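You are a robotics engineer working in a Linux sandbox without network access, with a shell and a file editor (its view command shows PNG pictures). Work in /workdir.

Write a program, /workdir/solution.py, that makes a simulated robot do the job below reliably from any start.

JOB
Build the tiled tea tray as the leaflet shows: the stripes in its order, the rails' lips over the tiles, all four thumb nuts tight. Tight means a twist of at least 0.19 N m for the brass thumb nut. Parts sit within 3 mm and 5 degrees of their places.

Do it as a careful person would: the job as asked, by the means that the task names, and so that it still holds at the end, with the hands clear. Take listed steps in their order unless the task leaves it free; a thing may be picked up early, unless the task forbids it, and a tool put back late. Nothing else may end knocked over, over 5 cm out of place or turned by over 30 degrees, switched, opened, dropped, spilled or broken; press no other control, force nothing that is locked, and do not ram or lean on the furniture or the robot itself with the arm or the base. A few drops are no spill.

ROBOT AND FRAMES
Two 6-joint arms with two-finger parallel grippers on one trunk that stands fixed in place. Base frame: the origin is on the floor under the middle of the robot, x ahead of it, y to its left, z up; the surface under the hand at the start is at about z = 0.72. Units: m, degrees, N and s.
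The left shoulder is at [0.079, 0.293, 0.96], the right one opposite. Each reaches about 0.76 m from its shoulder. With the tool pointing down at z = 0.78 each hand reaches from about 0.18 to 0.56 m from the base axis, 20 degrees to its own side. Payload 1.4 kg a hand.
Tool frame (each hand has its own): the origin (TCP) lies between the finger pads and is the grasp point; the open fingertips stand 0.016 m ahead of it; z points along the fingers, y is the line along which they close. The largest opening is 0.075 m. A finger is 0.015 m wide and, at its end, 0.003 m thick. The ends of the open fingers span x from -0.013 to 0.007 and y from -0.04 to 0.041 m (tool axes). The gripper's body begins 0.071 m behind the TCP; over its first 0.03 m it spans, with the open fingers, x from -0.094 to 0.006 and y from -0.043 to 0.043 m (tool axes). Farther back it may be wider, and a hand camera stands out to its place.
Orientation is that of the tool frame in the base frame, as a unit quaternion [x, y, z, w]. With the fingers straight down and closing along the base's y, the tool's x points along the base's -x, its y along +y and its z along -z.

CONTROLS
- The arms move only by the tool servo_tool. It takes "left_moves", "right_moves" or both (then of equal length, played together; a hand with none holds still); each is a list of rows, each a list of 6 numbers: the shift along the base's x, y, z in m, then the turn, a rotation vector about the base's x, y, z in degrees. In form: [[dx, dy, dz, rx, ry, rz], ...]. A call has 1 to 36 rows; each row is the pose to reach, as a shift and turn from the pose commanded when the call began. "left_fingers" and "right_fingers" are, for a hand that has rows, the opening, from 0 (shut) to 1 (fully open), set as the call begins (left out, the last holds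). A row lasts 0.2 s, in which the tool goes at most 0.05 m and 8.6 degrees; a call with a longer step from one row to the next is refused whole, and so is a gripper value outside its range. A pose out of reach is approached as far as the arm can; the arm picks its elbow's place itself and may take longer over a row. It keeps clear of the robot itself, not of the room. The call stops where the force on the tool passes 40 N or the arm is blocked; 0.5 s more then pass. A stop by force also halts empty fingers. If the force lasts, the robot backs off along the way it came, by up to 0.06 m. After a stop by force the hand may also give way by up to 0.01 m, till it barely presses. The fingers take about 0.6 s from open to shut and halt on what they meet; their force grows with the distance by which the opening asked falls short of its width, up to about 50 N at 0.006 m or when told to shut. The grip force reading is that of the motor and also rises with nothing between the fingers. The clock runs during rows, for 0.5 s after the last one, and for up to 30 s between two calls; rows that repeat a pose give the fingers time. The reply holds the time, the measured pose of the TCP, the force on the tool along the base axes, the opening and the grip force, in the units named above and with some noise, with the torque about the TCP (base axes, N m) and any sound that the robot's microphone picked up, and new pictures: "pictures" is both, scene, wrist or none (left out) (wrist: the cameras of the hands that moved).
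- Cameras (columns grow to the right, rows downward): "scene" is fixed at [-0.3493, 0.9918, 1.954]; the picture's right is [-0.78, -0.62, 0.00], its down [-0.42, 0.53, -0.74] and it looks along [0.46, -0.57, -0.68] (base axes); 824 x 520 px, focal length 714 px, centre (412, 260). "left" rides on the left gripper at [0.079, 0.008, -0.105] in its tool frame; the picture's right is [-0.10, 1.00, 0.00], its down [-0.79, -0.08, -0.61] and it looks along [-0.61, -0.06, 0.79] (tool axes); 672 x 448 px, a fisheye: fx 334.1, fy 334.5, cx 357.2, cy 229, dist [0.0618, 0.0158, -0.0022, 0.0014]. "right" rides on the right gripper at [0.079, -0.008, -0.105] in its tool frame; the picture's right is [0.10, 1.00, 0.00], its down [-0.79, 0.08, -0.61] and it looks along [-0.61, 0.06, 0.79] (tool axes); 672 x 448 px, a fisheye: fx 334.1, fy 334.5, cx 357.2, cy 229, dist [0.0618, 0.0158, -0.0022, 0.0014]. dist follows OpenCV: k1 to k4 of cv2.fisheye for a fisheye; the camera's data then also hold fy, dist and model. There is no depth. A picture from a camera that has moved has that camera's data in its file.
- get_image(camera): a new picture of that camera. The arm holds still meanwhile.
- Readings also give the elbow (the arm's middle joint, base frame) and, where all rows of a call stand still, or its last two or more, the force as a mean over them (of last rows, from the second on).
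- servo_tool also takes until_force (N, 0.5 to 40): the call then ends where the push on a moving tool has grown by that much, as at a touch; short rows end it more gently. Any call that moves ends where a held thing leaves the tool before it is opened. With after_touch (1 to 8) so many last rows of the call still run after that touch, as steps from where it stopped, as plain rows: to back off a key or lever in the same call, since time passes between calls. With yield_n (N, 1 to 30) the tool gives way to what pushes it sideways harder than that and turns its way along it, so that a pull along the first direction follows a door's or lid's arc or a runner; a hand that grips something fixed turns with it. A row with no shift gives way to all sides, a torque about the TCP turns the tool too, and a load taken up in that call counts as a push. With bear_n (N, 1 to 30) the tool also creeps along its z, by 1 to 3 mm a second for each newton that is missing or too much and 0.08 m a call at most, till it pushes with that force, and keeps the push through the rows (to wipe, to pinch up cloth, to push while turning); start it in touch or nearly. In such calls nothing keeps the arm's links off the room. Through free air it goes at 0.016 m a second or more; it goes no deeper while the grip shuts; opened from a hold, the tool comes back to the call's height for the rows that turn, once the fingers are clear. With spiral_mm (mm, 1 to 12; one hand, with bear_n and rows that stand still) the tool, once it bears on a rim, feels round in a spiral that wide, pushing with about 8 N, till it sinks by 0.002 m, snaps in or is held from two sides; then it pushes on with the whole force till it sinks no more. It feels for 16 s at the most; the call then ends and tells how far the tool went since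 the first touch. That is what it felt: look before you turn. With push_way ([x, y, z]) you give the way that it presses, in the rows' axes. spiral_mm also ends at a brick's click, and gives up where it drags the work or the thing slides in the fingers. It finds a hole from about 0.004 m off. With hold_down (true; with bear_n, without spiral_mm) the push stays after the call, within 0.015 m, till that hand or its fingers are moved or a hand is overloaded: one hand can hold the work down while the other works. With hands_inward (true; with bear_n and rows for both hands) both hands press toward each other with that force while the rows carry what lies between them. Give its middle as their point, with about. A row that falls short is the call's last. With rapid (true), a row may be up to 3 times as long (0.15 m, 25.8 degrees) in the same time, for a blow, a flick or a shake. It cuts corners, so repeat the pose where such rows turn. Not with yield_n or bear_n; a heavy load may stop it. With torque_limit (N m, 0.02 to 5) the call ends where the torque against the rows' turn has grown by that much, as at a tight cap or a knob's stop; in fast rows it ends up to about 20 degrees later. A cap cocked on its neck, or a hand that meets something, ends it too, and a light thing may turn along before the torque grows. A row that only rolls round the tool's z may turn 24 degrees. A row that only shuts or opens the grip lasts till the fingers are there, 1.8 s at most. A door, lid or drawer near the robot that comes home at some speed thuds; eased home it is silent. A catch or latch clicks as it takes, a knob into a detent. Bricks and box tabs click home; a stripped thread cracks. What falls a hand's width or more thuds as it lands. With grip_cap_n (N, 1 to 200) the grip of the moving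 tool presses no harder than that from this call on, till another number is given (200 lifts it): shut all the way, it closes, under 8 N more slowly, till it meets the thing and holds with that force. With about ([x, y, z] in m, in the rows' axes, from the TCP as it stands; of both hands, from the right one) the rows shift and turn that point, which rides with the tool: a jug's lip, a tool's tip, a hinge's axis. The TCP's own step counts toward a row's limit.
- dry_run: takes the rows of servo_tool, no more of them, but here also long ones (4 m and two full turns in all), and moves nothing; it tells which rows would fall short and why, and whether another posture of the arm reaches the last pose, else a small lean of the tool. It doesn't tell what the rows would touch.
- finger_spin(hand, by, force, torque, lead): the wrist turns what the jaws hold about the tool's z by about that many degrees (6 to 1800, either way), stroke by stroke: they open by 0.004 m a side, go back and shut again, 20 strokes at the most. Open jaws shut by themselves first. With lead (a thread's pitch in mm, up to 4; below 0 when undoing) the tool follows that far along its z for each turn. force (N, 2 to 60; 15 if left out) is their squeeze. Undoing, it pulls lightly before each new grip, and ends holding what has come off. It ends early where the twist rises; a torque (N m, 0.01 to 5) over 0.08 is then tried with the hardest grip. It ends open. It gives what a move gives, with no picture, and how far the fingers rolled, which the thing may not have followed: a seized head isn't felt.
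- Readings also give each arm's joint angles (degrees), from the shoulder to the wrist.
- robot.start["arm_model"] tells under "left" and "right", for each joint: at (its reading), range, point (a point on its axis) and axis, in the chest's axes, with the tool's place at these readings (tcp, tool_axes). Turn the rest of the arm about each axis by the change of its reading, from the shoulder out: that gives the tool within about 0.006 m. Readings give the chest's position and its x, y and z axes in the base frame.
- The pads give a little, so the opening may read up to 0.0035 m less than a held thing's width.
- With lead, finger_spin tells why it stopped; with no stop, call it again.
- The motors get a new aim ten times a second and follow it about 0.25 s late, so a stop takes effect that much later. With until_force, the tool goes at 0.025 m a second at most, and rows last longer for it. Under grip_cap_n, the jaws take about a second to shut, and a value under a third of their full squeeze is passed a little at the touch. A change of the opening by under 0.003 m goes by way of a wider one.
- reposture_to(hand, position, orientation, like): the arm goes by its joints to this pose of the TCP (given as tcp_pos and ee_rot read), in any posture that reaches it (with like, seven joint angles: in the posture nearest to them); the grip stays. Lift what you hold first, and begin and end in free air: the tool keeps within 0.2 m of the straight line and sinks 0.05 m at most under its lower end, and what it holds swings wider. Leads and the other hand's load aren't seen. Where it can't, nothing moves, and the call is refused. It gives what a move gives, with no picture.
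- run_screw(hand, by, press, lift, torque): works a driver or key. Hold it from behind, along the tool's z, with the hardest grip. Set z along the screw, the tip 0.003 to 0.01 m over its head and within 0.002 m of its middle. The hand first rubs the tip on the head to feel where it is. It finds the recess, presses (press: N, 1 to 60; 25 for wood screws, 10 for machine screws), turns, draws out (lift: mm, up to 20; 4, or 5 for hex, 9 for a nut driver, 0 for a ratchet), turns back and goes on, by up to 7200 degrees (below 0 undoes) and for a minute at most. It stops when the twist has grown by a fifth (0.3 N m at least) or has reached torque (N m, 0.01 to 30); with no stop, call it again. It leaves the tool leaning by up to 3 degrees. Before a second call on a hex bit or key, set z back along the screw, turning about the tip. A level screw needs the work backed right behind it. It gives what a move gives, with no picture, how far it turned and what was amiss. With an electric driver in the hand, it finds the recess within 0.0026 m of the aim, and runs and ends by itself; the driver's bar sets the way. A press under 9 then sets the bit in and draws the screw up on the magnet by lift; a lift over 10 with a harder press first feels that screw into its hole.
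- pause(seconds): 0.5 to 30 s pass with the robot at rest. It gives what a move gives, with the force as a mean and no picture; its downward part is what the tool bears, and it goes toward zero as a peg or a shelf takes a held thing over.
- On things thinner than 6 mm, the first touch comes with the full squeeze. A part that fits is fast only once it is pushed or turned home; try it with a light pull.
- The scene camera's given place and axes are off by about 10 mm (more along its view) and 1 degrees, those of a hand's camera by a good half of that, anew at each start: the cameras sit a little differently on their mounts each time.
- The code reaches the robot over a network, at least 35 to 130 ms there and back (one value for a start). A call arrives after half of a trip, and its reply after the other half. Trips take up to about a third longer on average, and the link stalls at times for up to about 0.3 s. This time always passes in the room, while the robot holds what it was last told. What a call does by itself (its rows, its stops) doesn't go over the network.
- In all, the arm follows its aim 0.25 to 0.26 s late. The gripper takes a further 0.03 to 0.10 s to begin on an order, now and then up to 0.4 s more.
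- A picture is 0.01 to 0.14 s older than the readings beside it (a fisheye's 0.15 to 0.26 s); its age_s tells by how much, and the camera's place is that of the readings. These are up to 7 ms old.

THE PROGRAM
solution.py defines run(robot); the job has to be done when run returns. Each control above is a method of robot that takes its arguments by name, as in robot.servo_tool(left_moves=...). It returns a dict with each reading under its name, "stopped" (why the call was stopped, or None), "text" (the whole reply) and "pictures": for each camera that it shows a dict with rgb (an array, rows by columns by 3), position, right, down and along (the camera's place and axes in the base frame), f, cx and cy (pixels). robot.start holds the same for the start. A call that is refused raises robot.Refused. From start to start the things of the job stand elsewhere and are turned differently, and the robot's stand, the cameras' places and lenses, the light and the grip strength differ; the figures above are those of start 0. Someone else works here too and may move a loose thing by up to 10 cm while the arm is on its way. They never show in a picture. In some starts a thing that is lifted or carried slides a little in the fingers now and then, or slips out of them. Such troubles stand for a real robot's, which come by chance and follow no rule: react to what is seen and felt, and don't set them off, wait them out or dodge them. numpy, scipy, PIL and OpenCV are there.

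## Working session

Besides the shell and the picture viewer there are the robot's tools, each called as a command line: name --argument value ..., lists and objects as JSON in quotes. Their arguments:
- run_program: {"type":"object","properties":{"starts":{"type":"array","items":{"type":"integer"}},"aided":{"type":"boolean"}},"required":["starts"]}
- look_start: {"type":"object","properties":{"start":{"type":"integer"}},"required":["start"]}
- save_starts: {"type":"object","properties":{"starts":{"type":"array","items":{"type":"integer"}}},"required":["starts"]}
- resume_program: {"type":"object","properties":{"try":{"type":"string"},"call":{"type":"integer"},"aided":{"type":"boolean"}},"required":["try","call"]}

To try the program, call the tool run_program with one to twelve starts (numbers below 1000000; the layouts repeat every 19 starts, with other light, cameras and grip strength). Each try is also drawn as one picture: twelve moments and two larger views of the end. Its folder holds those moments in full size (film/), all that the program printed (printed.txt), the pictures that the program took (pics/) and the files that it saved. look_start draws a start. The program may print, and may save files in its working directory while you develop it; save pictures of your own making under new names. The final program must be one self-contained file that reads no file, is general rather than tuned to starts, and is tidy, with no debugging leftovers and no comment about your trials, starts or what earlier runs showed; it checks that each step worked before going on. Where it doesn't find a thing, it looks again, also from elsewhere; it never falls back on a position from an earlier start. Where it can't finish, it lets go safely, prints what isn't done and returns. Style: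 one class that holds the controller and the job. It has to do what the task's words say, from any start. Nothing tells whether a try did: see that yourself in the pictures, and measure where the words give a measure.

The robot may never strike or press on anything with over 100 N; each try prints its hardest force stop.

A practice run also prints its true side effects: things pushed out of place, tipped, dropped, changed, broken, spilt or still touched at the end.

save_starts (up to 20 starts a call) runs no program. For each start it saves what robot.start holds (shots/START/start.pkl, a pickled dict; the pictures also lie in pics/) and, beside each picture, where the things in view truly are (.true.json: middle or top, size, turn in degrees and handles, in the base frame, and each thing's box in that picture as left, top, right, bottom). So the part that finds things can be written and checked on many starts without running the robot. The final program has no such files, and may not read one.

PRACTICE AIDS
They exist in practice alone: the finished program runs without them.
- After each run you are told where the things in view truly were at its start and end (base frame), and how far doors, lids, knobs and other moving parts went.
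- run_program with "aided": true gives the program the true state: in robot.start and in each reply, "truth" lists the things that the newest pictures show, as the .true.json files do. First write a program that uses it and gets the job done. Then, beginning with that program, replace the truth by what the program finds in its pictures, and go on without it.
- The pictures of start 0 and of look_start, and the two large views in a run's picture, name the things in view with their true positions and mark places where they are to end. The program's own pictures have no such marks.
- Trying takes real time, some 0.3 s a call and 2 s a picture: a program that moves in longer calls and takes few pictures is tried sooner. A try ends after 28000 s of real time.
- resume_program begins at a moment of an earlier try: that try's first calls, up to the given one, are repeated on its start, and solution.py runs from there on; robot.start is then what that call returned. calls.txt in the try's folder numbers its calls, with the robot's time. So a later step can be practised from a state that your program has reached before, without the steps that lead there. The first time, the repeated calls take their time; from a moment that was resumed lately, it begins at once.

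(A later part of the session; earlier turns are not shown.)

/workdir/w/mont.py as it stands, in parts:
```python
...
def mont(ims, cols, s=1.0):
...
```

View /workdir/w/m0.png

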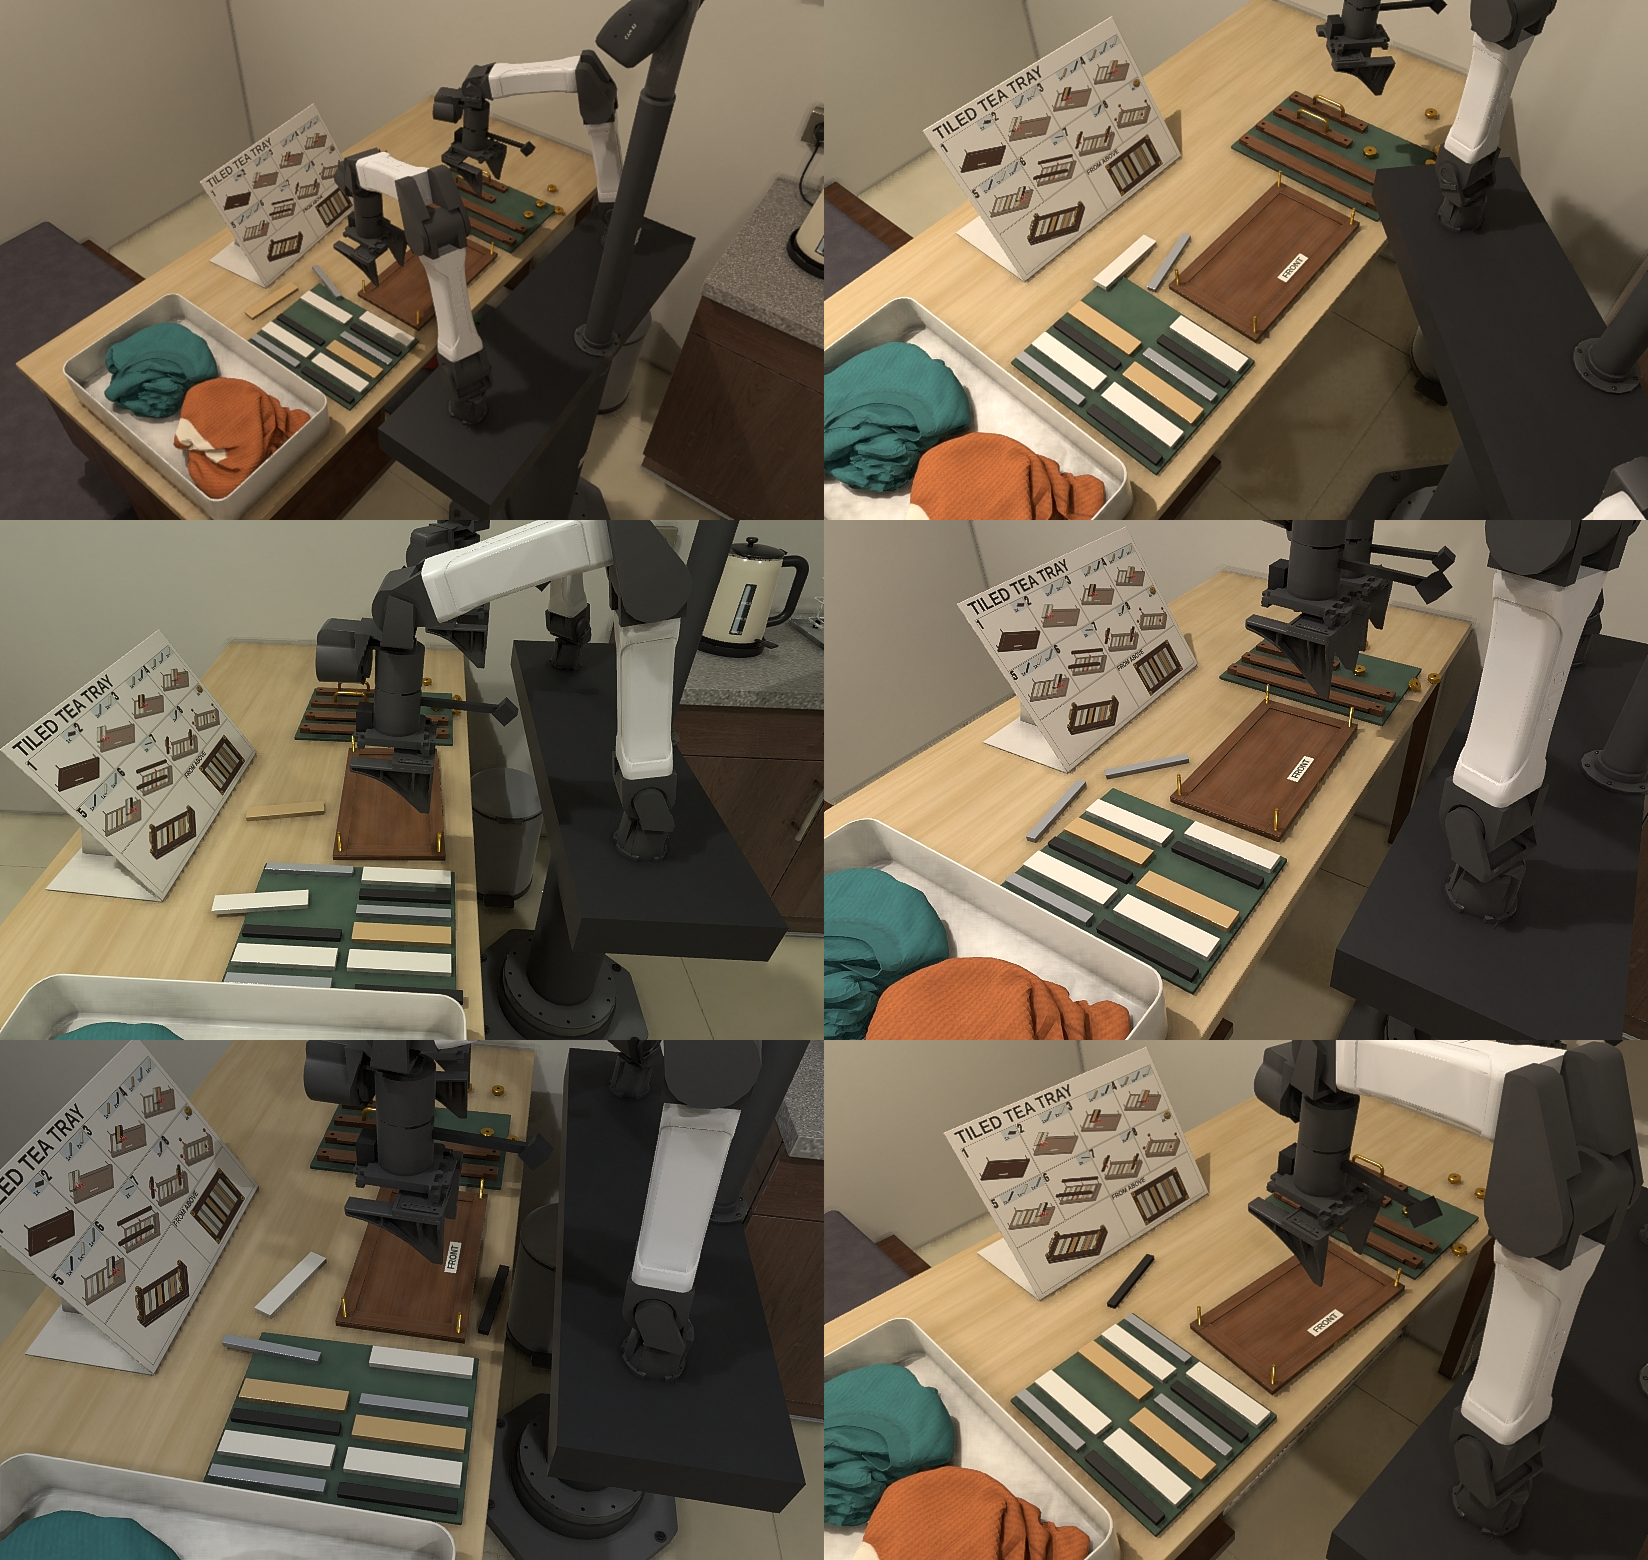

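View /workdir/w/m1.png

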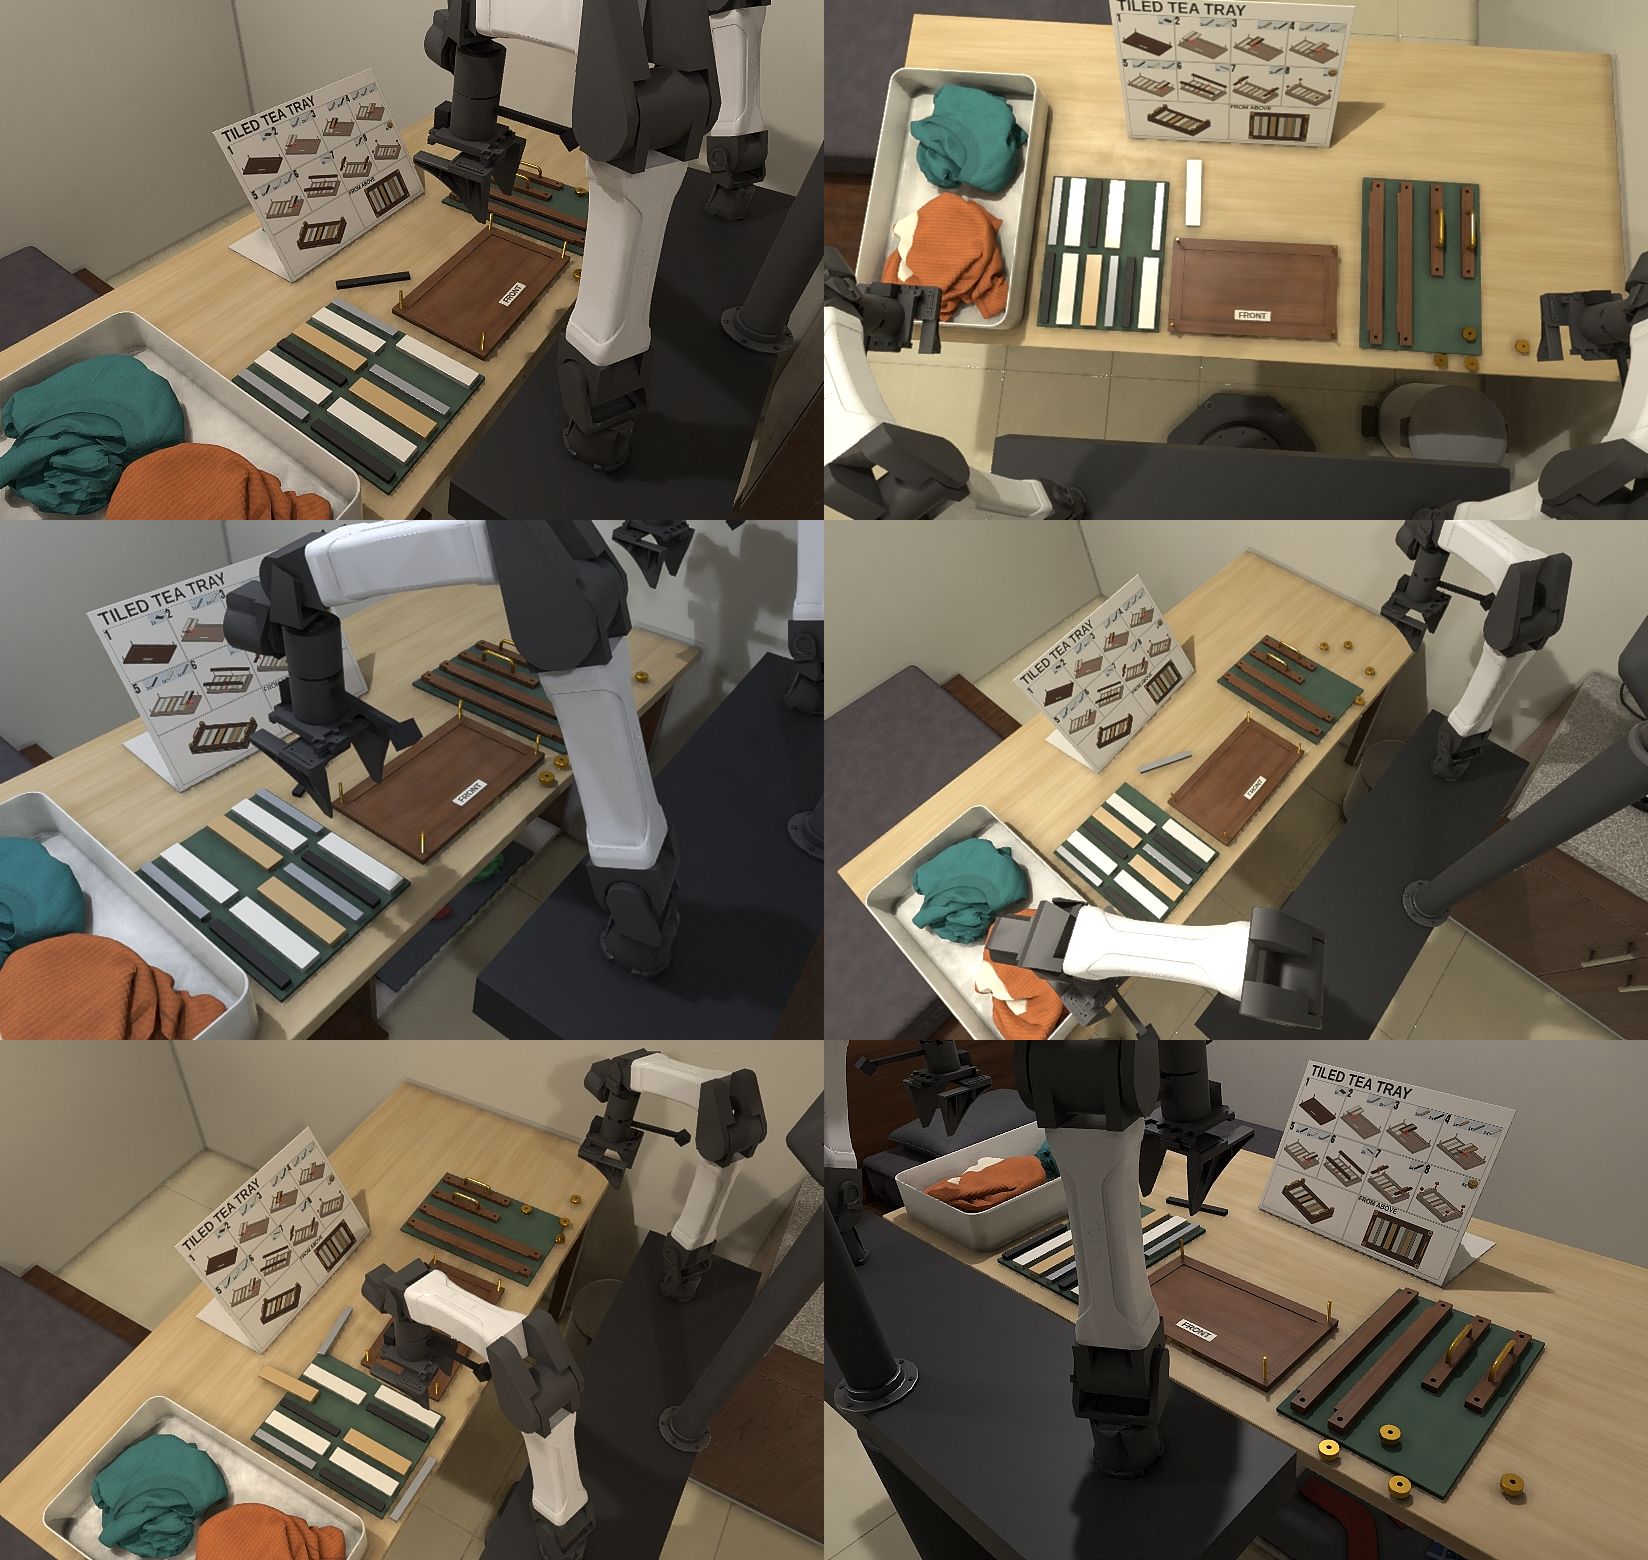

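View /workdir/w/m2.png

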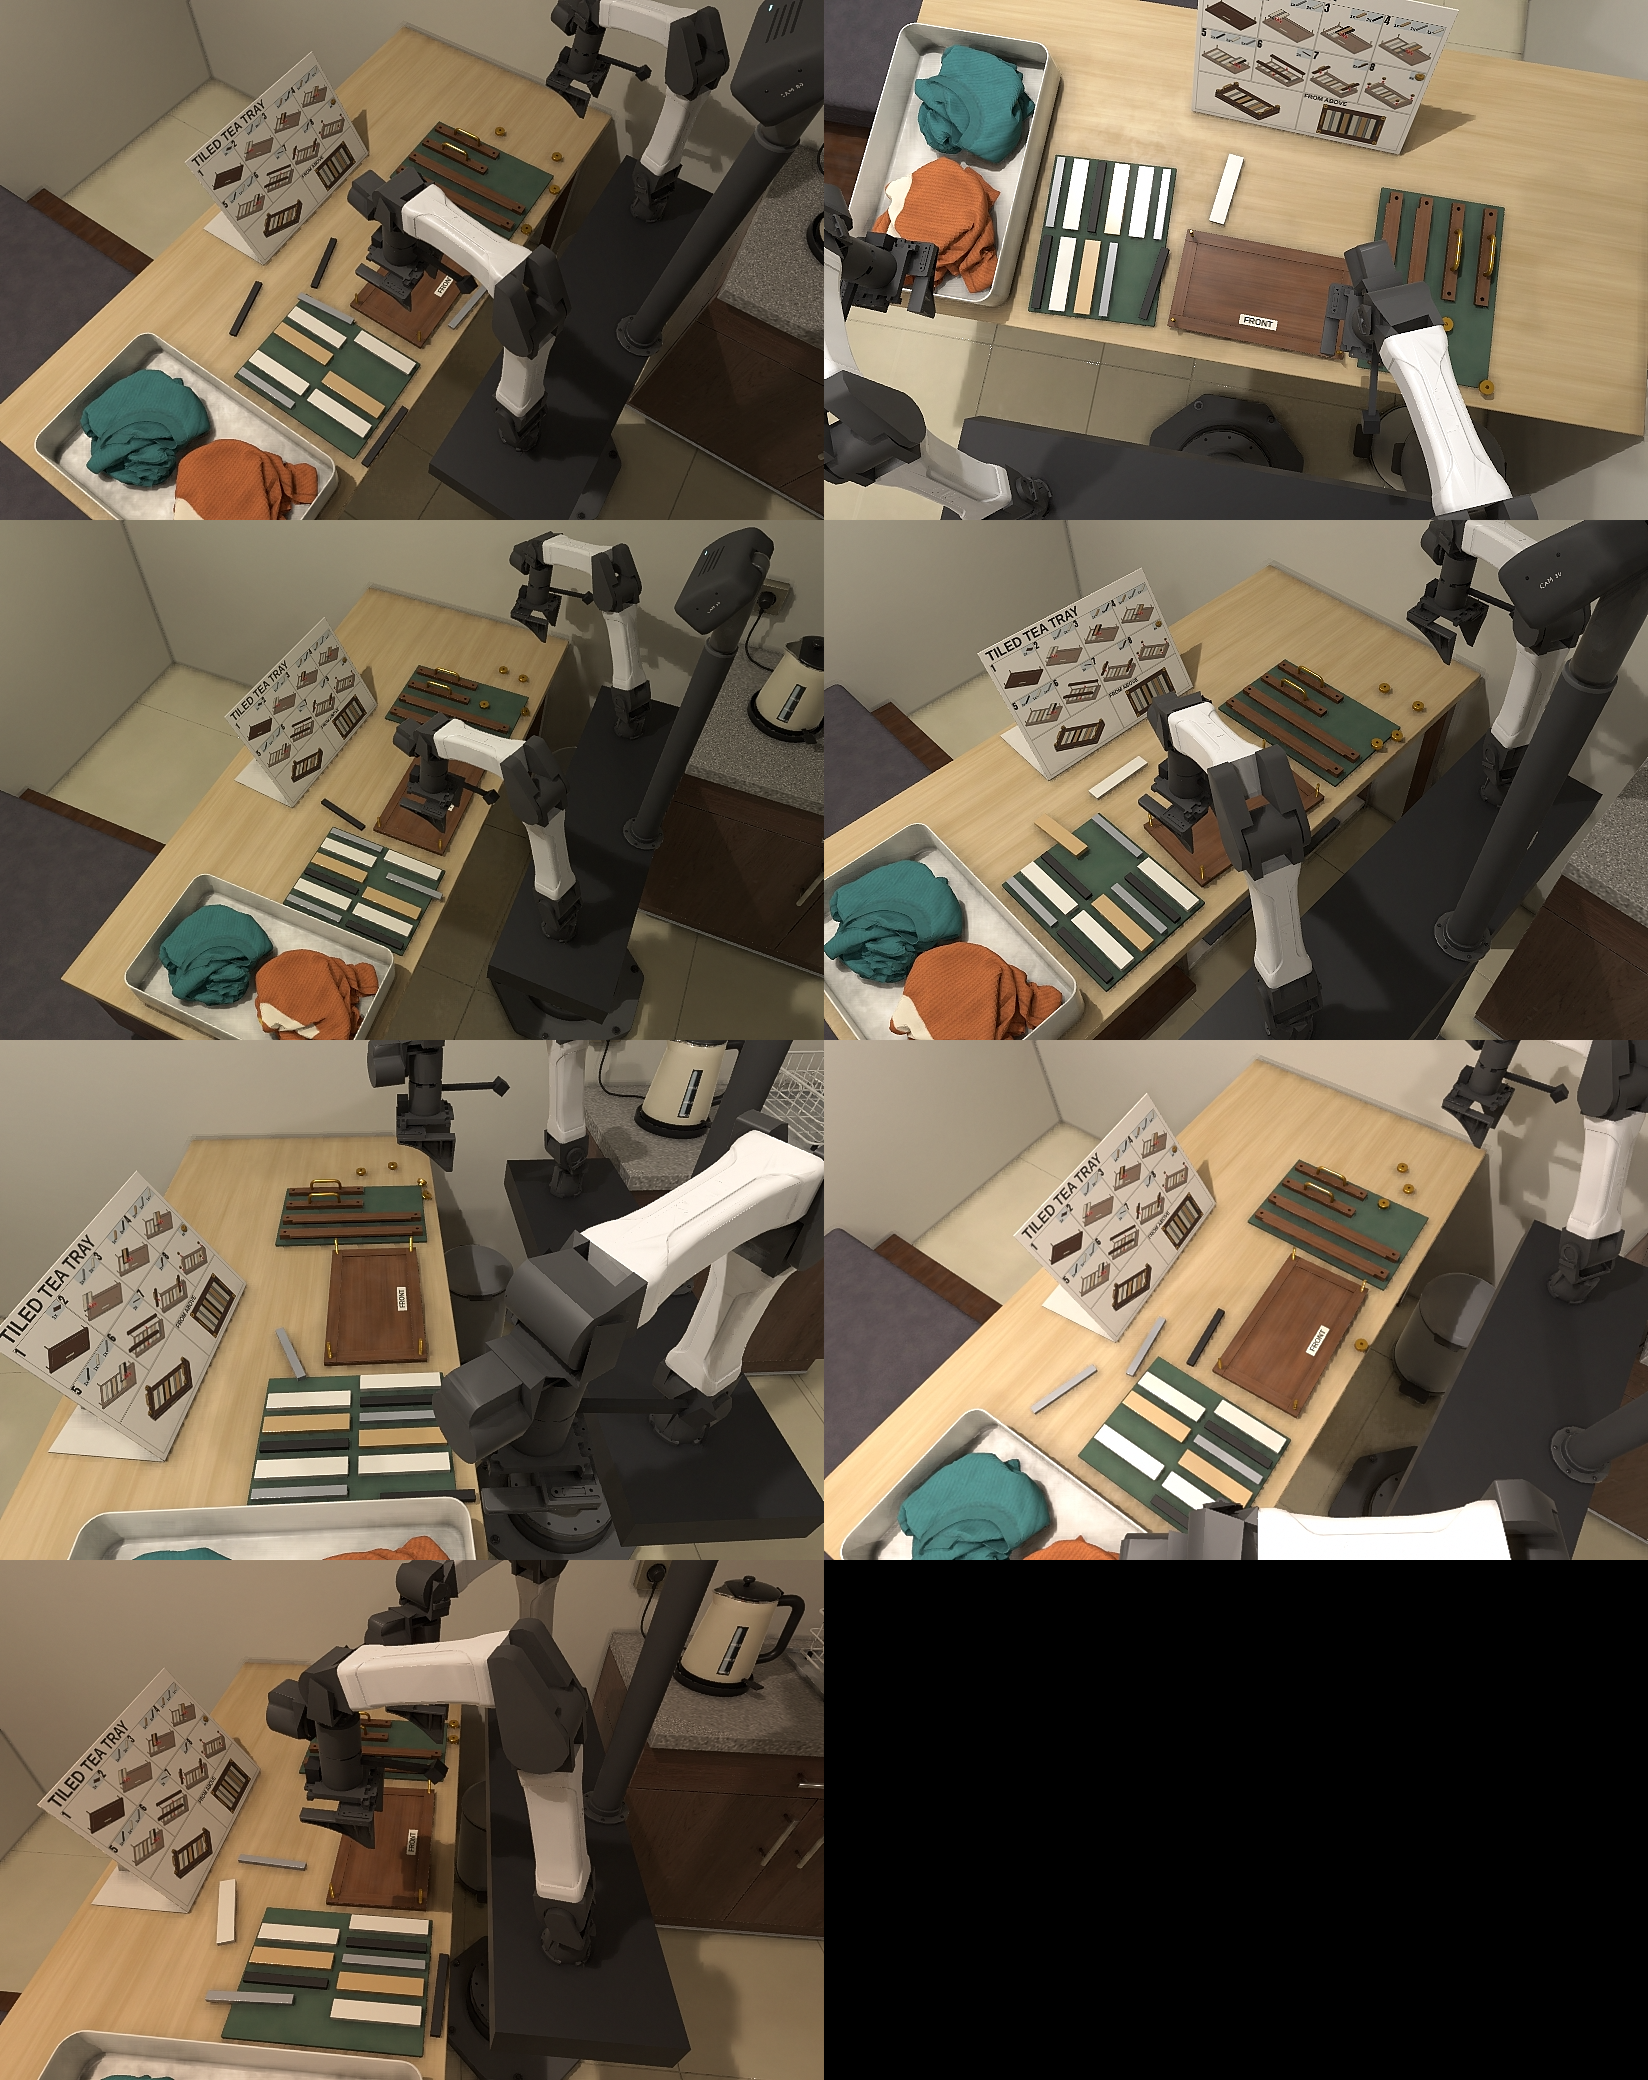

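```bash
cd /workdir; python3 -c "
import json,pickle,numpy as np
for i in range(19):
    th={}
    for c in ['scene','left','right']:
        for t in json.load(open(f'shots/{i}/pics/000_{c}.true.json'))['things']:
            th[(t['name'],tuple(t['centre']))]=t
    d=pickle.load(open(f'shots/{i}/start.pkl','rb'))
    b=[t for t in th.values() if 'board' in t['name']][0]
    r=[t for t in th.values() if 'rail' in t['name']]
    odd=[(t['name'][:1]+t['name'].split()[1][:2],*t['centre'][:2],int(t['yaw']),t['tilt']) for t in th.values() if 'tile' in t['name'] and (t['foot_top_z'][0]<b['foot_top_z'][0]+.004 or t['tilt'] or abs(((t['yaw']-r[0]['yaw']+90)+90)%180-90)>2.5)]
    print(i,'n',len(th),'board',b['centre'],b['yaw'],'rail',r[0]['centre'][:2],r[0]['yaw'],'L',d['left_tcp_pos'],'R',d['right_tcp_pos'],d['chest position'])
    print('    ',odd, set(t['name'] for t in th.values() if not any(k in t['name'] for k in ['tile','rail','board','handle'])))
"
python3 - <<'E'
import cv2,numpy as np
a=cv2.imread('/workdir/shots/7/pics/000_scene.png')[0:160,270:550]
b=cv2.imread('/workdir/shots/11/pics/000_scene.png')[10:260,420:700]
c=cv2.imread('/workdir/shots/13/pics/000_scene.png')[0:160,360:640]
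o=np.vstack([a,c])
cv2.imwrite('/workdir/w/a.png',cv2.resize(o,None,fx=4,fy=4,interpolation=cv2.INTER_CUBIC))
E
```

```text
0 n 16 board [0.42, -0.06, 0.746] -90.0 rail [0.48, -0.28] 0.0 L [0.3598, 0.1645, 0.9376] R [0.3487, -0.187, 0.9671] [-0.0, 0.0, 0.9601]
     [('ngr', 0.6, 0.121, -112, 10), ('wbe', 0.662, 0.246, -5, 0)] set()
1 n 16 board [0.361, -0.375, 0.746] -135.0 rail [0.248, -0.573] -45.0 L [0.4024, 0.37, 0.9335] R [0.1583, -0.5395, 0.9811] [0.0, -0.0001, 0.96]
     [('wwh', 0.615, -0.389, 139, 5), ('ngr', 0.538, -0.383, 148, 0)] set()
2 n 16 board [0.424, 0.046, 0.746] -87.0 rail [0.48, -0.18] 0.0 L [0.3554, 0.2908, 0.9378] R [0.2695, -0.0468, 0.9902] [-0.0001, 0.0001, 0.9601]
     [('wwh', 0.597, 0.324, -81, 0), ('wbe', 0.614, 0.097, -78, 0)] set()
3 n 16 board [0.43, 0.045, 0.746] -88.0 rail [0.48, -0.18] 0.0 L [0.282, 0.1781, 1.0005] R [0.3266, -0.0714, 0.9378] [0.0001, 0.0001, 0.9602]
     [('ngr', 0.602, 0.161, 139, 0), ('ngr', 0.656, 0.317, -170, 0)] set()
4 n 16 board [0.37, 0.04, 0.746] -90.0 rail [0.43, -0.18] 0.0 L [0.3106, 0.2446, 0.9652] R [0.3242, -0.0856, 0.9377] [0.0001, 0.0, 0.9601]
     [('wwh', 0.55, 0.138, 159, 0), ('ngr', 0.537, 0.271, -93, 0), ('nbl', 0.243, 0.113, 172, 0)] set()
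5 n 16 board [0.461, 0.087, 0.746] -94.0 rail [0.53, -0.13] 0.0 L [0.3252, 0.223, 0.9993] R [0.3646, -0.474, 0.9369] [0.0001, -0.0001, 0.96]
     [('nbl', 0.722, 0.234, 19, 0)] set()
6 n 16 board [0.37, -0.01, 0.746] -90.0 rail [0.43, -0.23] 0.0 L [0.2983, 0.1473, 1.0098] R [0.3453, -0.503, 0.9378] [-0.0001, 0.0002, 0.9601]
     [('nbl', 0.546, 0.107, 139, 0)] set()
7 n 16 board [0.461, 0.008, 0.746] -89.0 rail [0.53, -0.23] 0.0 L [0.3045, 0.551, 0.9382] R [0.3486, -0.4981, 0.9371] [-0.0001, -0.0001, 0.96]
     [('wwh', 0.65, 0.141, 93, 0)] set()
8 n 16 board [0.47, 0.09, 0.746] -90.0 rail [0.53, -0.13] 0.0 L [0.387, 0.3718, 0.9376] R [0.3787, -0.4411, 0.9373] [0.0001, 0.0001, 0.9599]
     [('nbl', 0.649, 0.207, 19, 0)] set()
9 n 16 board [0.456, -0.047, 0.746] -88.0 rail [0.53, -0.28] 0.0 L [0.2636, 0.4538, 0.9873] R [0.2559, -0.4685, 1.0103] [-0.0001, 0.0001, 0.9602]
     [('ngr', 0.631, 0.038, 151, 0)] set()
10 n 16 board [0.485, -0.049, 0.746] -88.0 rail [0.53, -0.28] 0.0 L [0.3503, 0.1852, 0.9376] R [0.2586, -0.4645, 0.9573] [0.0001, -0.0001, 0.9601]
     [('ngr', 0.665, 0.079, 8, 4), ('wbe', 0.672, 0.239, 90, 6), ('ngr', 0.335, 0.295, -2, 0)] set()
11 n 16 board [0.42, -0.11, 0.746] -90.0 rail [0.48, -0.33] 0.0 L [0.3507, 0.4947, 0.9352] R [0.2938, -0.1585, 1.007] [0.0002, -0.0, 0.96]
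     [('nbl', 0.677, 0.165, -169, 0)] set()
12 n 16 board [0.42, 0.04, 0.746] -90.0 rail [0.48, -0.18] 0.0 L [0.319, 0.2321, 1.0151] R [0.2842, -0.4241, 0.9642] [-0.0001, -0.0001, 0.96]
     [('ngr', 0.292, 0.055, 175, 0), ('nbl', 0.702, 0.338, 17, 0), ('nbl', 0.632, 0.145, 18, 0), ('ngr', 0.551, 0.244, 95, 0), ('nbl', 0.28, 0.403, -1, 0)] set()
13 n 16 board [0.461, -0.012, 0.746] -91.0 rail [0.53, -0.23] 0.0 L [0.3101, 0.5484, 0.9358] R [0.3625, -0.1576, 0.9376] [0.0001, -0.0, 0.9601]
     [('wwh', 0.595, 0.247, -87, 0), ('ngr', 0.597, 0.207, -87, 0), ('wwh', 0.588, 0.374, -87, 0), ('nbl', 0.59, 0.334, -87, 0), ('wbe', 0.592, 0.294, -87, 0), ('nbl', 0.444, 0.194, -97, 0), ('wwh', 0.65, 0.091, -97, 0), ('ngr', 0.586, 0.414, -87, 0), ('wbe', 0.435, 0.319, -87, 0), ('ngr', 0.437, 0.279, -87, 0), ('wwh', 0.432, 0.366, -87, 0), ('nbl', 0.43, 0.406, -87, 0)] set()
14 n 16 board [0.47, -0.01, 0.746] -90.0 rail [0.53, -0.23] 0.0 L [0.3523, 0.1796, 0.9376] R [0.3406, -0.5079, 0.937] [-0.0001, 0.0002, 0.96]
     [('nbl', 0.656, 0.142, -104, 0)] set()
15 n 16 board [0.461, -0.008, 0.746] -96.0 rail [0.53, -0.23] 0.0 L [0.3532, 0.1762, 0.9377] R [0.2729, -0.4425, 1.0031] [-0.0001, -0.0001, 0.9599]
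     [('wwh', 0.709, 0.095, -1, 0), ('wbe', 0.672, 0.277, -89, 6)] set()
16 n 16 board [0.476, -0.108, 0.746] -90.0 rail [0.53, -0.33] 0.0 L [0.275, 0.4385, 0.9952] R [0.3301, -0.2162, 0.9951] [-0.0, 0.0001, 0.96]
     [('ngr', 0.633, 0.029, 24, 4)] set()
17 n 16 board [0.469, -0.016, 0.746] -87.0 rail [0.53, -0.23] 0.0 L [0.2632, 0.4545, 0.9929] R [0.3227, -0.5333, 0.9372] [-0.0, 0.0, 0.9599]
     [('ngr', 0.699, 0.18, 9, 0), ('nbl', 0.61, 0.096, -173, 0), ('ngr', 0.774, 0.341, -17, 0)] set()
18 n 16 board [0.365, 0.001, 0.746] -89.0 rail [0.43, -0.23] 0.0 L [0.3529, 0.1769, 0.9579] R [0.2632, -0.0724, 0.9799] [0.0, -0.0, 0.9601]
     [('ngr', 0.587, 0.077, 86, 0), ('wwh', 0.637, 0.199, 18, 0), ('nbl', 0.235, 0.323, -3, 0)] set()
```

View /workdir/w/a.png

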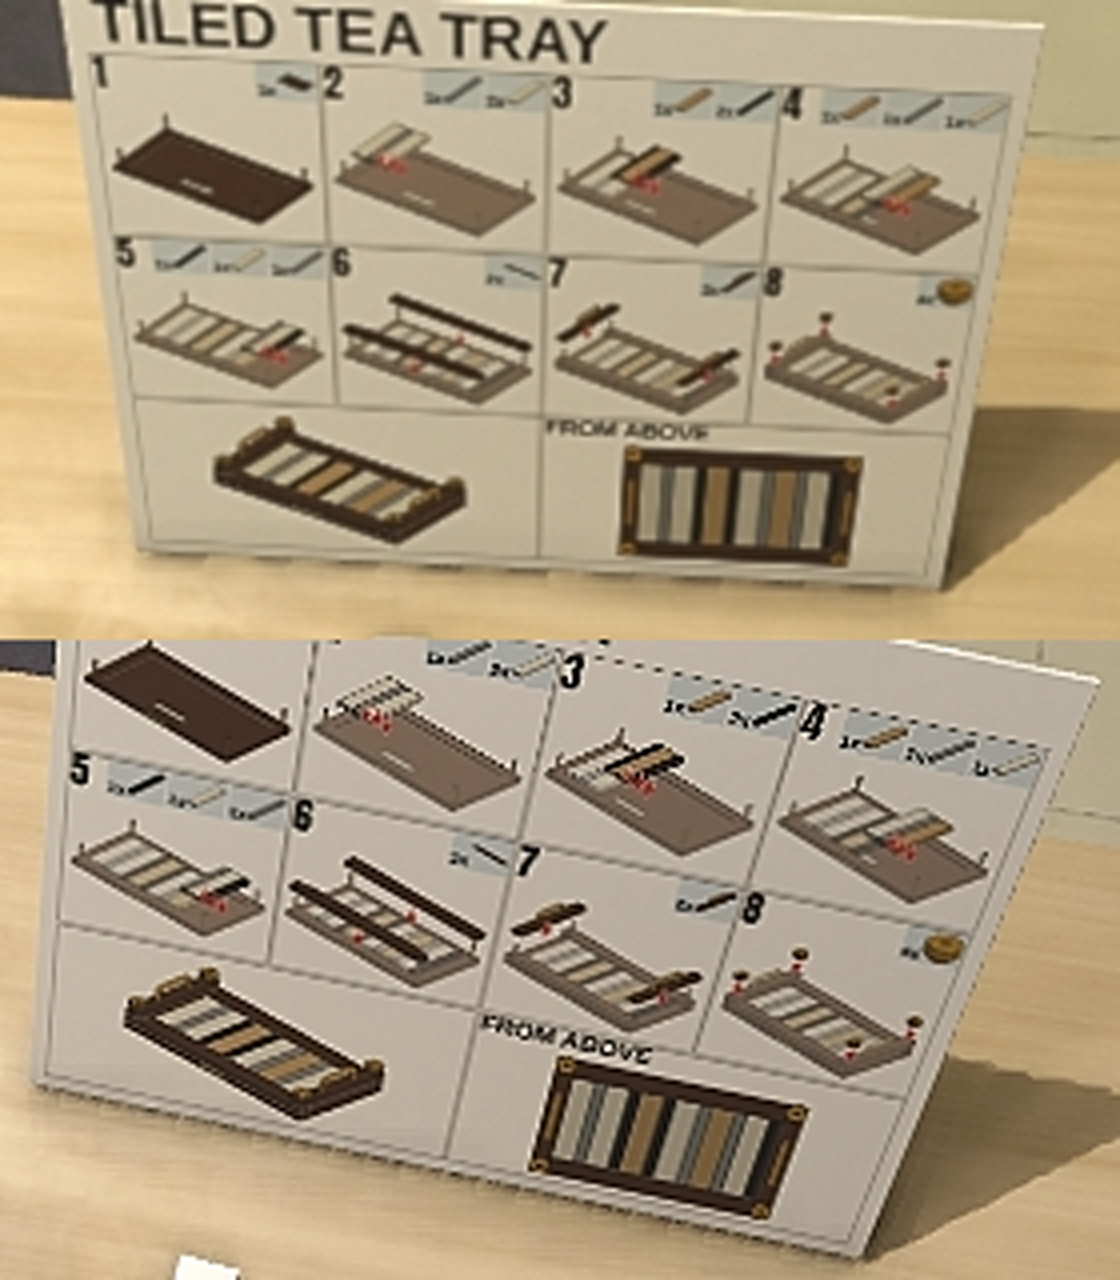

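look_start --start 7

```text
t: 0.0
left_tcp_pos: [0.3045, 0.551, 0.9382]
left_ee_rot: [-0.002, 1.0, 0.005, 0.001]
left_force: [-0.1, -0.6, -0.1]
left_moment: [0.03, 0.0, -0.02]
left_finger_gap: 0.0752
left_finger_force: 0.0
left_joint angles: [-40.8, 24.4, 0.0, 84.3, 70.8, 90.4, -40.6]
left_elbow: [0.1622, 0.3849, 1.1983]
right_tcp_pos: [0.3486, -0.4981, 0.9371]
right_ee_rot: [0.001, 1.0, -0.005, 0.0]
right_force: [-1.4, -0.3, -0.2]
right_moment: [0.03, -0.05, 0.02]
right_finger_gap: 0.0749
right_finger_force: 0.0
right_joint angles: [-30.6, 25.7, 0.0, 82.8, 71.2, 90.5, -30.4]
right_elbow: [0.1753, -0.369, 1.1991]
chest position: [-0.0001, -0.0001, 0.96]
chest axes: [[1.0, 0.0, 0.0], [0.0, 1.0, 0.0], [0.0, 0.0, 1.0]]
pictures: runs/002_start7/pics/000_scene.png, runs/002_start7/pics/000_right.png, runs/002_start7/pics/000_left.png
```

View /workdir/runs/002_start7/pics/000_scene.png

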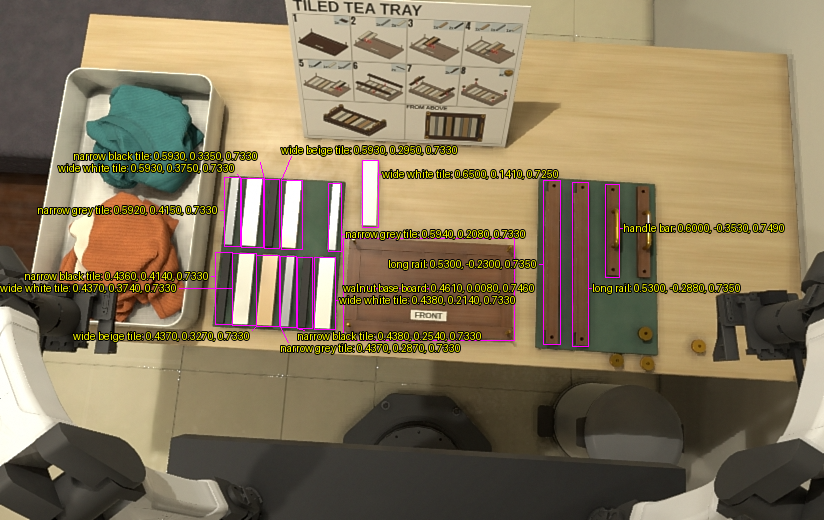

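```bash
cd /workdir; cat > w/geo.py <<'E'
import numpy as np, cv2, pickle, json
def load(i): return pickle.load(open(f'/workdir/shots/{i}/start.pkl','rb'))
def truth(i):
    th={}
    for c in ['scene','left','right']:
        for t in json.load(open(f'/workdir/shots/{i}/pics/000_{c}.true.json'))['things']:
            th[(t['name'],tuple(t['centre']))]=t
    return list(th.values())
def proj(p,P):
    R=np.array([p['right'],p['down'],p['along']]); q=(np.asarray(P)-p['position'])@R.T
    if p.get('model')=='fisheye':
        r=np.hypot(q[...,0],q[...,1]); th=np.arctan2(r,q[...,2]); k=p['dist']; t2=th*th
        td=th*(1+t2*(k[0]+t2*(k[1]+t2*(k[2]+t2*k[3])))); s=td/np.maximum(r,1e-9)
        return np.stack([p['f']*q[...,0]*s+p['cx'],p['fy']*q[...,1]*s+p['cy']],-1)
    return np.stack([p['f']*q[...,0]/q[...,2]+p['cx'],p['f']*q[...,1]/q[...,2]+p['cy']],-1)
def warp(p,o,ex,ey,nx,ny):
    X,Y=np.meshgrid(np.arange(nx),np.arange(ny))
    P=np.asarray(o)+X[...,None]*np.asarray(ex)+Y[...,None]*np.asarray(ey)
    uv=proj(p,P).astype(np.float32)
    return cv2.remap(p['rgb'],uv[...,0],uv[...,1],cv2.INTER_CUBIC)
E
python3 - <<'E'
import sys; sys.path.insert(0,'/workdir/w')
from geo import *; from mont import mont
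ims=[]
for i in range(19):
    d=load(i); T=truth(i); r=[t for t in T if 'rail' in t['name']]; r.sort(key=lambda t:t['centre'][1]); r=r[-1]
    a=np.radians(r['yaw']); ex=np.array([np.cos(a),np.sin(a),0]); ey=np.array([-np.sin(a),np.cos(a),0])
    c=np.array(r['centre']); c[2]=.72
    up=ex*np.sin(.35)+np.array([0,0,np.cos(.35)])
    o=c+ex*.27+ey*.27+up*.12
    ims.append(warp(d['pictures']['scene'],o,-ey*.0008,-up*.0008,330,190)[...,::-1])
cv2.imwrite('/workdir/w/a.png',mont(ims,5))
E
```

```text
(no output)
```

View /workdir/w/a.png

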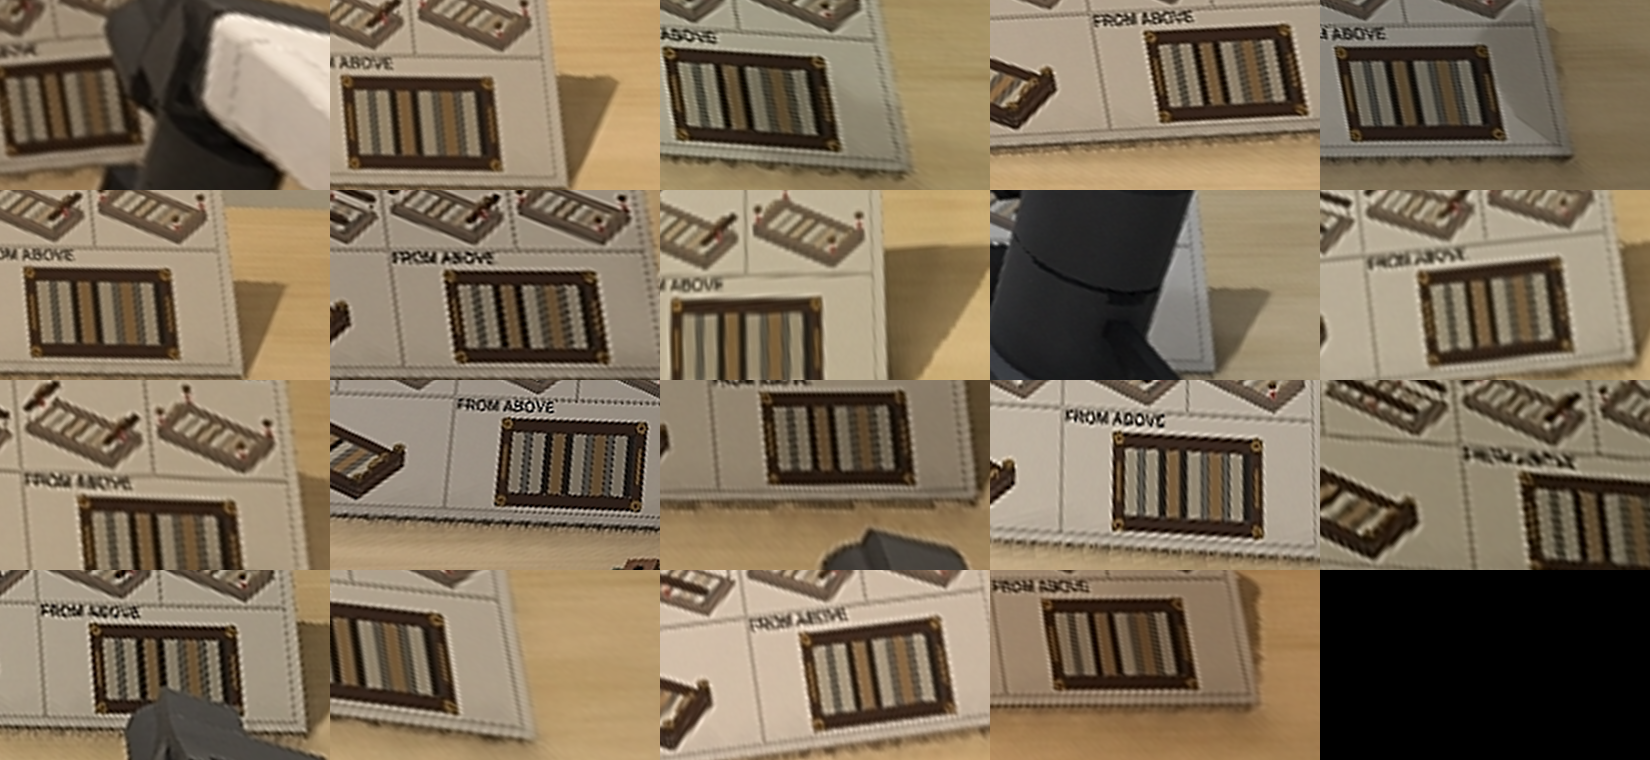

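```bash
cd /workdir
cat > solution.py <<'E'
import numpy as np, pickle, time, os
from scipy.spatial.transform import Rotation as Rot
DOWN=np.diag([-1.,1,-1])
def run(robot):
    print(os.getcwd(), os.cpu_count(), dir(robot))
    log=[]
    cmd={h:(np.array(robot.start[h+'_tcp_pos']),Rot.from_quat(robot.start[h+'_ee_rot']).as_matrix()) for h in('left','right')}
    def move(h,p,R=DOWN,pic=None,f=None,hold=1,**k):
        p0,R0=cmd[h]; p=np.array(p,float); rv=Rot.from_matrix(R@R0.T).as_rotvec(degrees=True)
        n=int(max(np.linalg.norm(p-p0)/.04,np.linalg.norm(rv)/7))+1
        rows=[list(np.r_[(p-p0),rv]*min(1,(i+1)/n)) for i in range(n+hold)]
        a={h+'_moves':rows}
        if f is not None:a[h+'_fingers']=f
        t=time.time()
        r=robot.servo_tool(**a,**k); cmd[h]=(p,R)
        t1=time.time()
        Rm=Rot.from_quat(r[h+'_ee_rot']).as_matrix()
        print(h,p,'t',r['t'],'err',np.round((np.array(r[h+'_tcp_pos'])-p)*1000,1),np.round(Rot.from_matrix(Rm@R.T).as_rotvec(degrees=True),2),r[h+'_force'],r['stopped'],round(t1-t,2))
        if pic:
            r=robot.get_image(camera=h); r['tag']=pic; log.append(r); print('  pic',round(time.time()-t1,2))
        return r
    def Y(yaw,tilt=0): return Rot.from_euler('z',yaw,degrees=True).as_matrix()@Rot.from_euler('y',-tilt,degrees=True).as_matrix()@DOWN
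    r=move('left',[.33,.35,.95]); print(r['text'])
    r=move('right',[.40,-.1,.92],pic='a'); print(r['text'], r.keys())
    move('right',[.40,-.19,.83],pic='b')
    move('right',[.33,-.19,.80],pic='c')
    move('right',[.40,-.06,.80],pic='d')
    move('right',[.40,-.06,.80],f=0,hold=4,pic='e')
    move('right',[.40,-.06,.80],f=.4,hold=4,pic='f')
    move('right',[.36,-.30,.80],f=1,pic='g')
    move('right',[.36,-.42,.79],pic='h')
    move('right',[.48,-.42,.81],pic='i')
    move('right',[.48,-.42,.85],Y(-60),pic='j')
    move('right',[.40,-.22,.83],Y(-80),pic='k')
    move('right',[.40,-.22,.83],Y(70),pic='l')
    move('right',[.40,-.22,.88],Y(0))
    for d in [1,2,3,4,5,4,3,2,1,0]:
        move('right',[.40+d*.001,-.22,.88],hold=0)
    for d in [1,2,3,4,5,4,3,2,1,0]:
        move('right',[.40,-.22+d*.001,.88],hold=0)
    for d in [1,2,3,4,5,4,3,2,1,0]:
        move('right',[.40,-.22,.88+d*.001],hold=0)
    move('right',[.35,-.35,.95])
    move('left',[.40,.1,.92],pic='m')
    move('left',[.38,.07,.81],pic='n')
    move('left',[.38,.23,.80],pic='o')
    move('left',[.38,.23,.80],f=0,hold=4,pic='p')
    move('left',[.60,.15,.85],Y(0,35),f=1,pic='q')
    print(robot.dry_run(left_moves=[[.2,0,0,0,0,0]])['text'])
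    pickle.dump(log,open('log.pkl','wb'))
E
```

```text
(no output)
```

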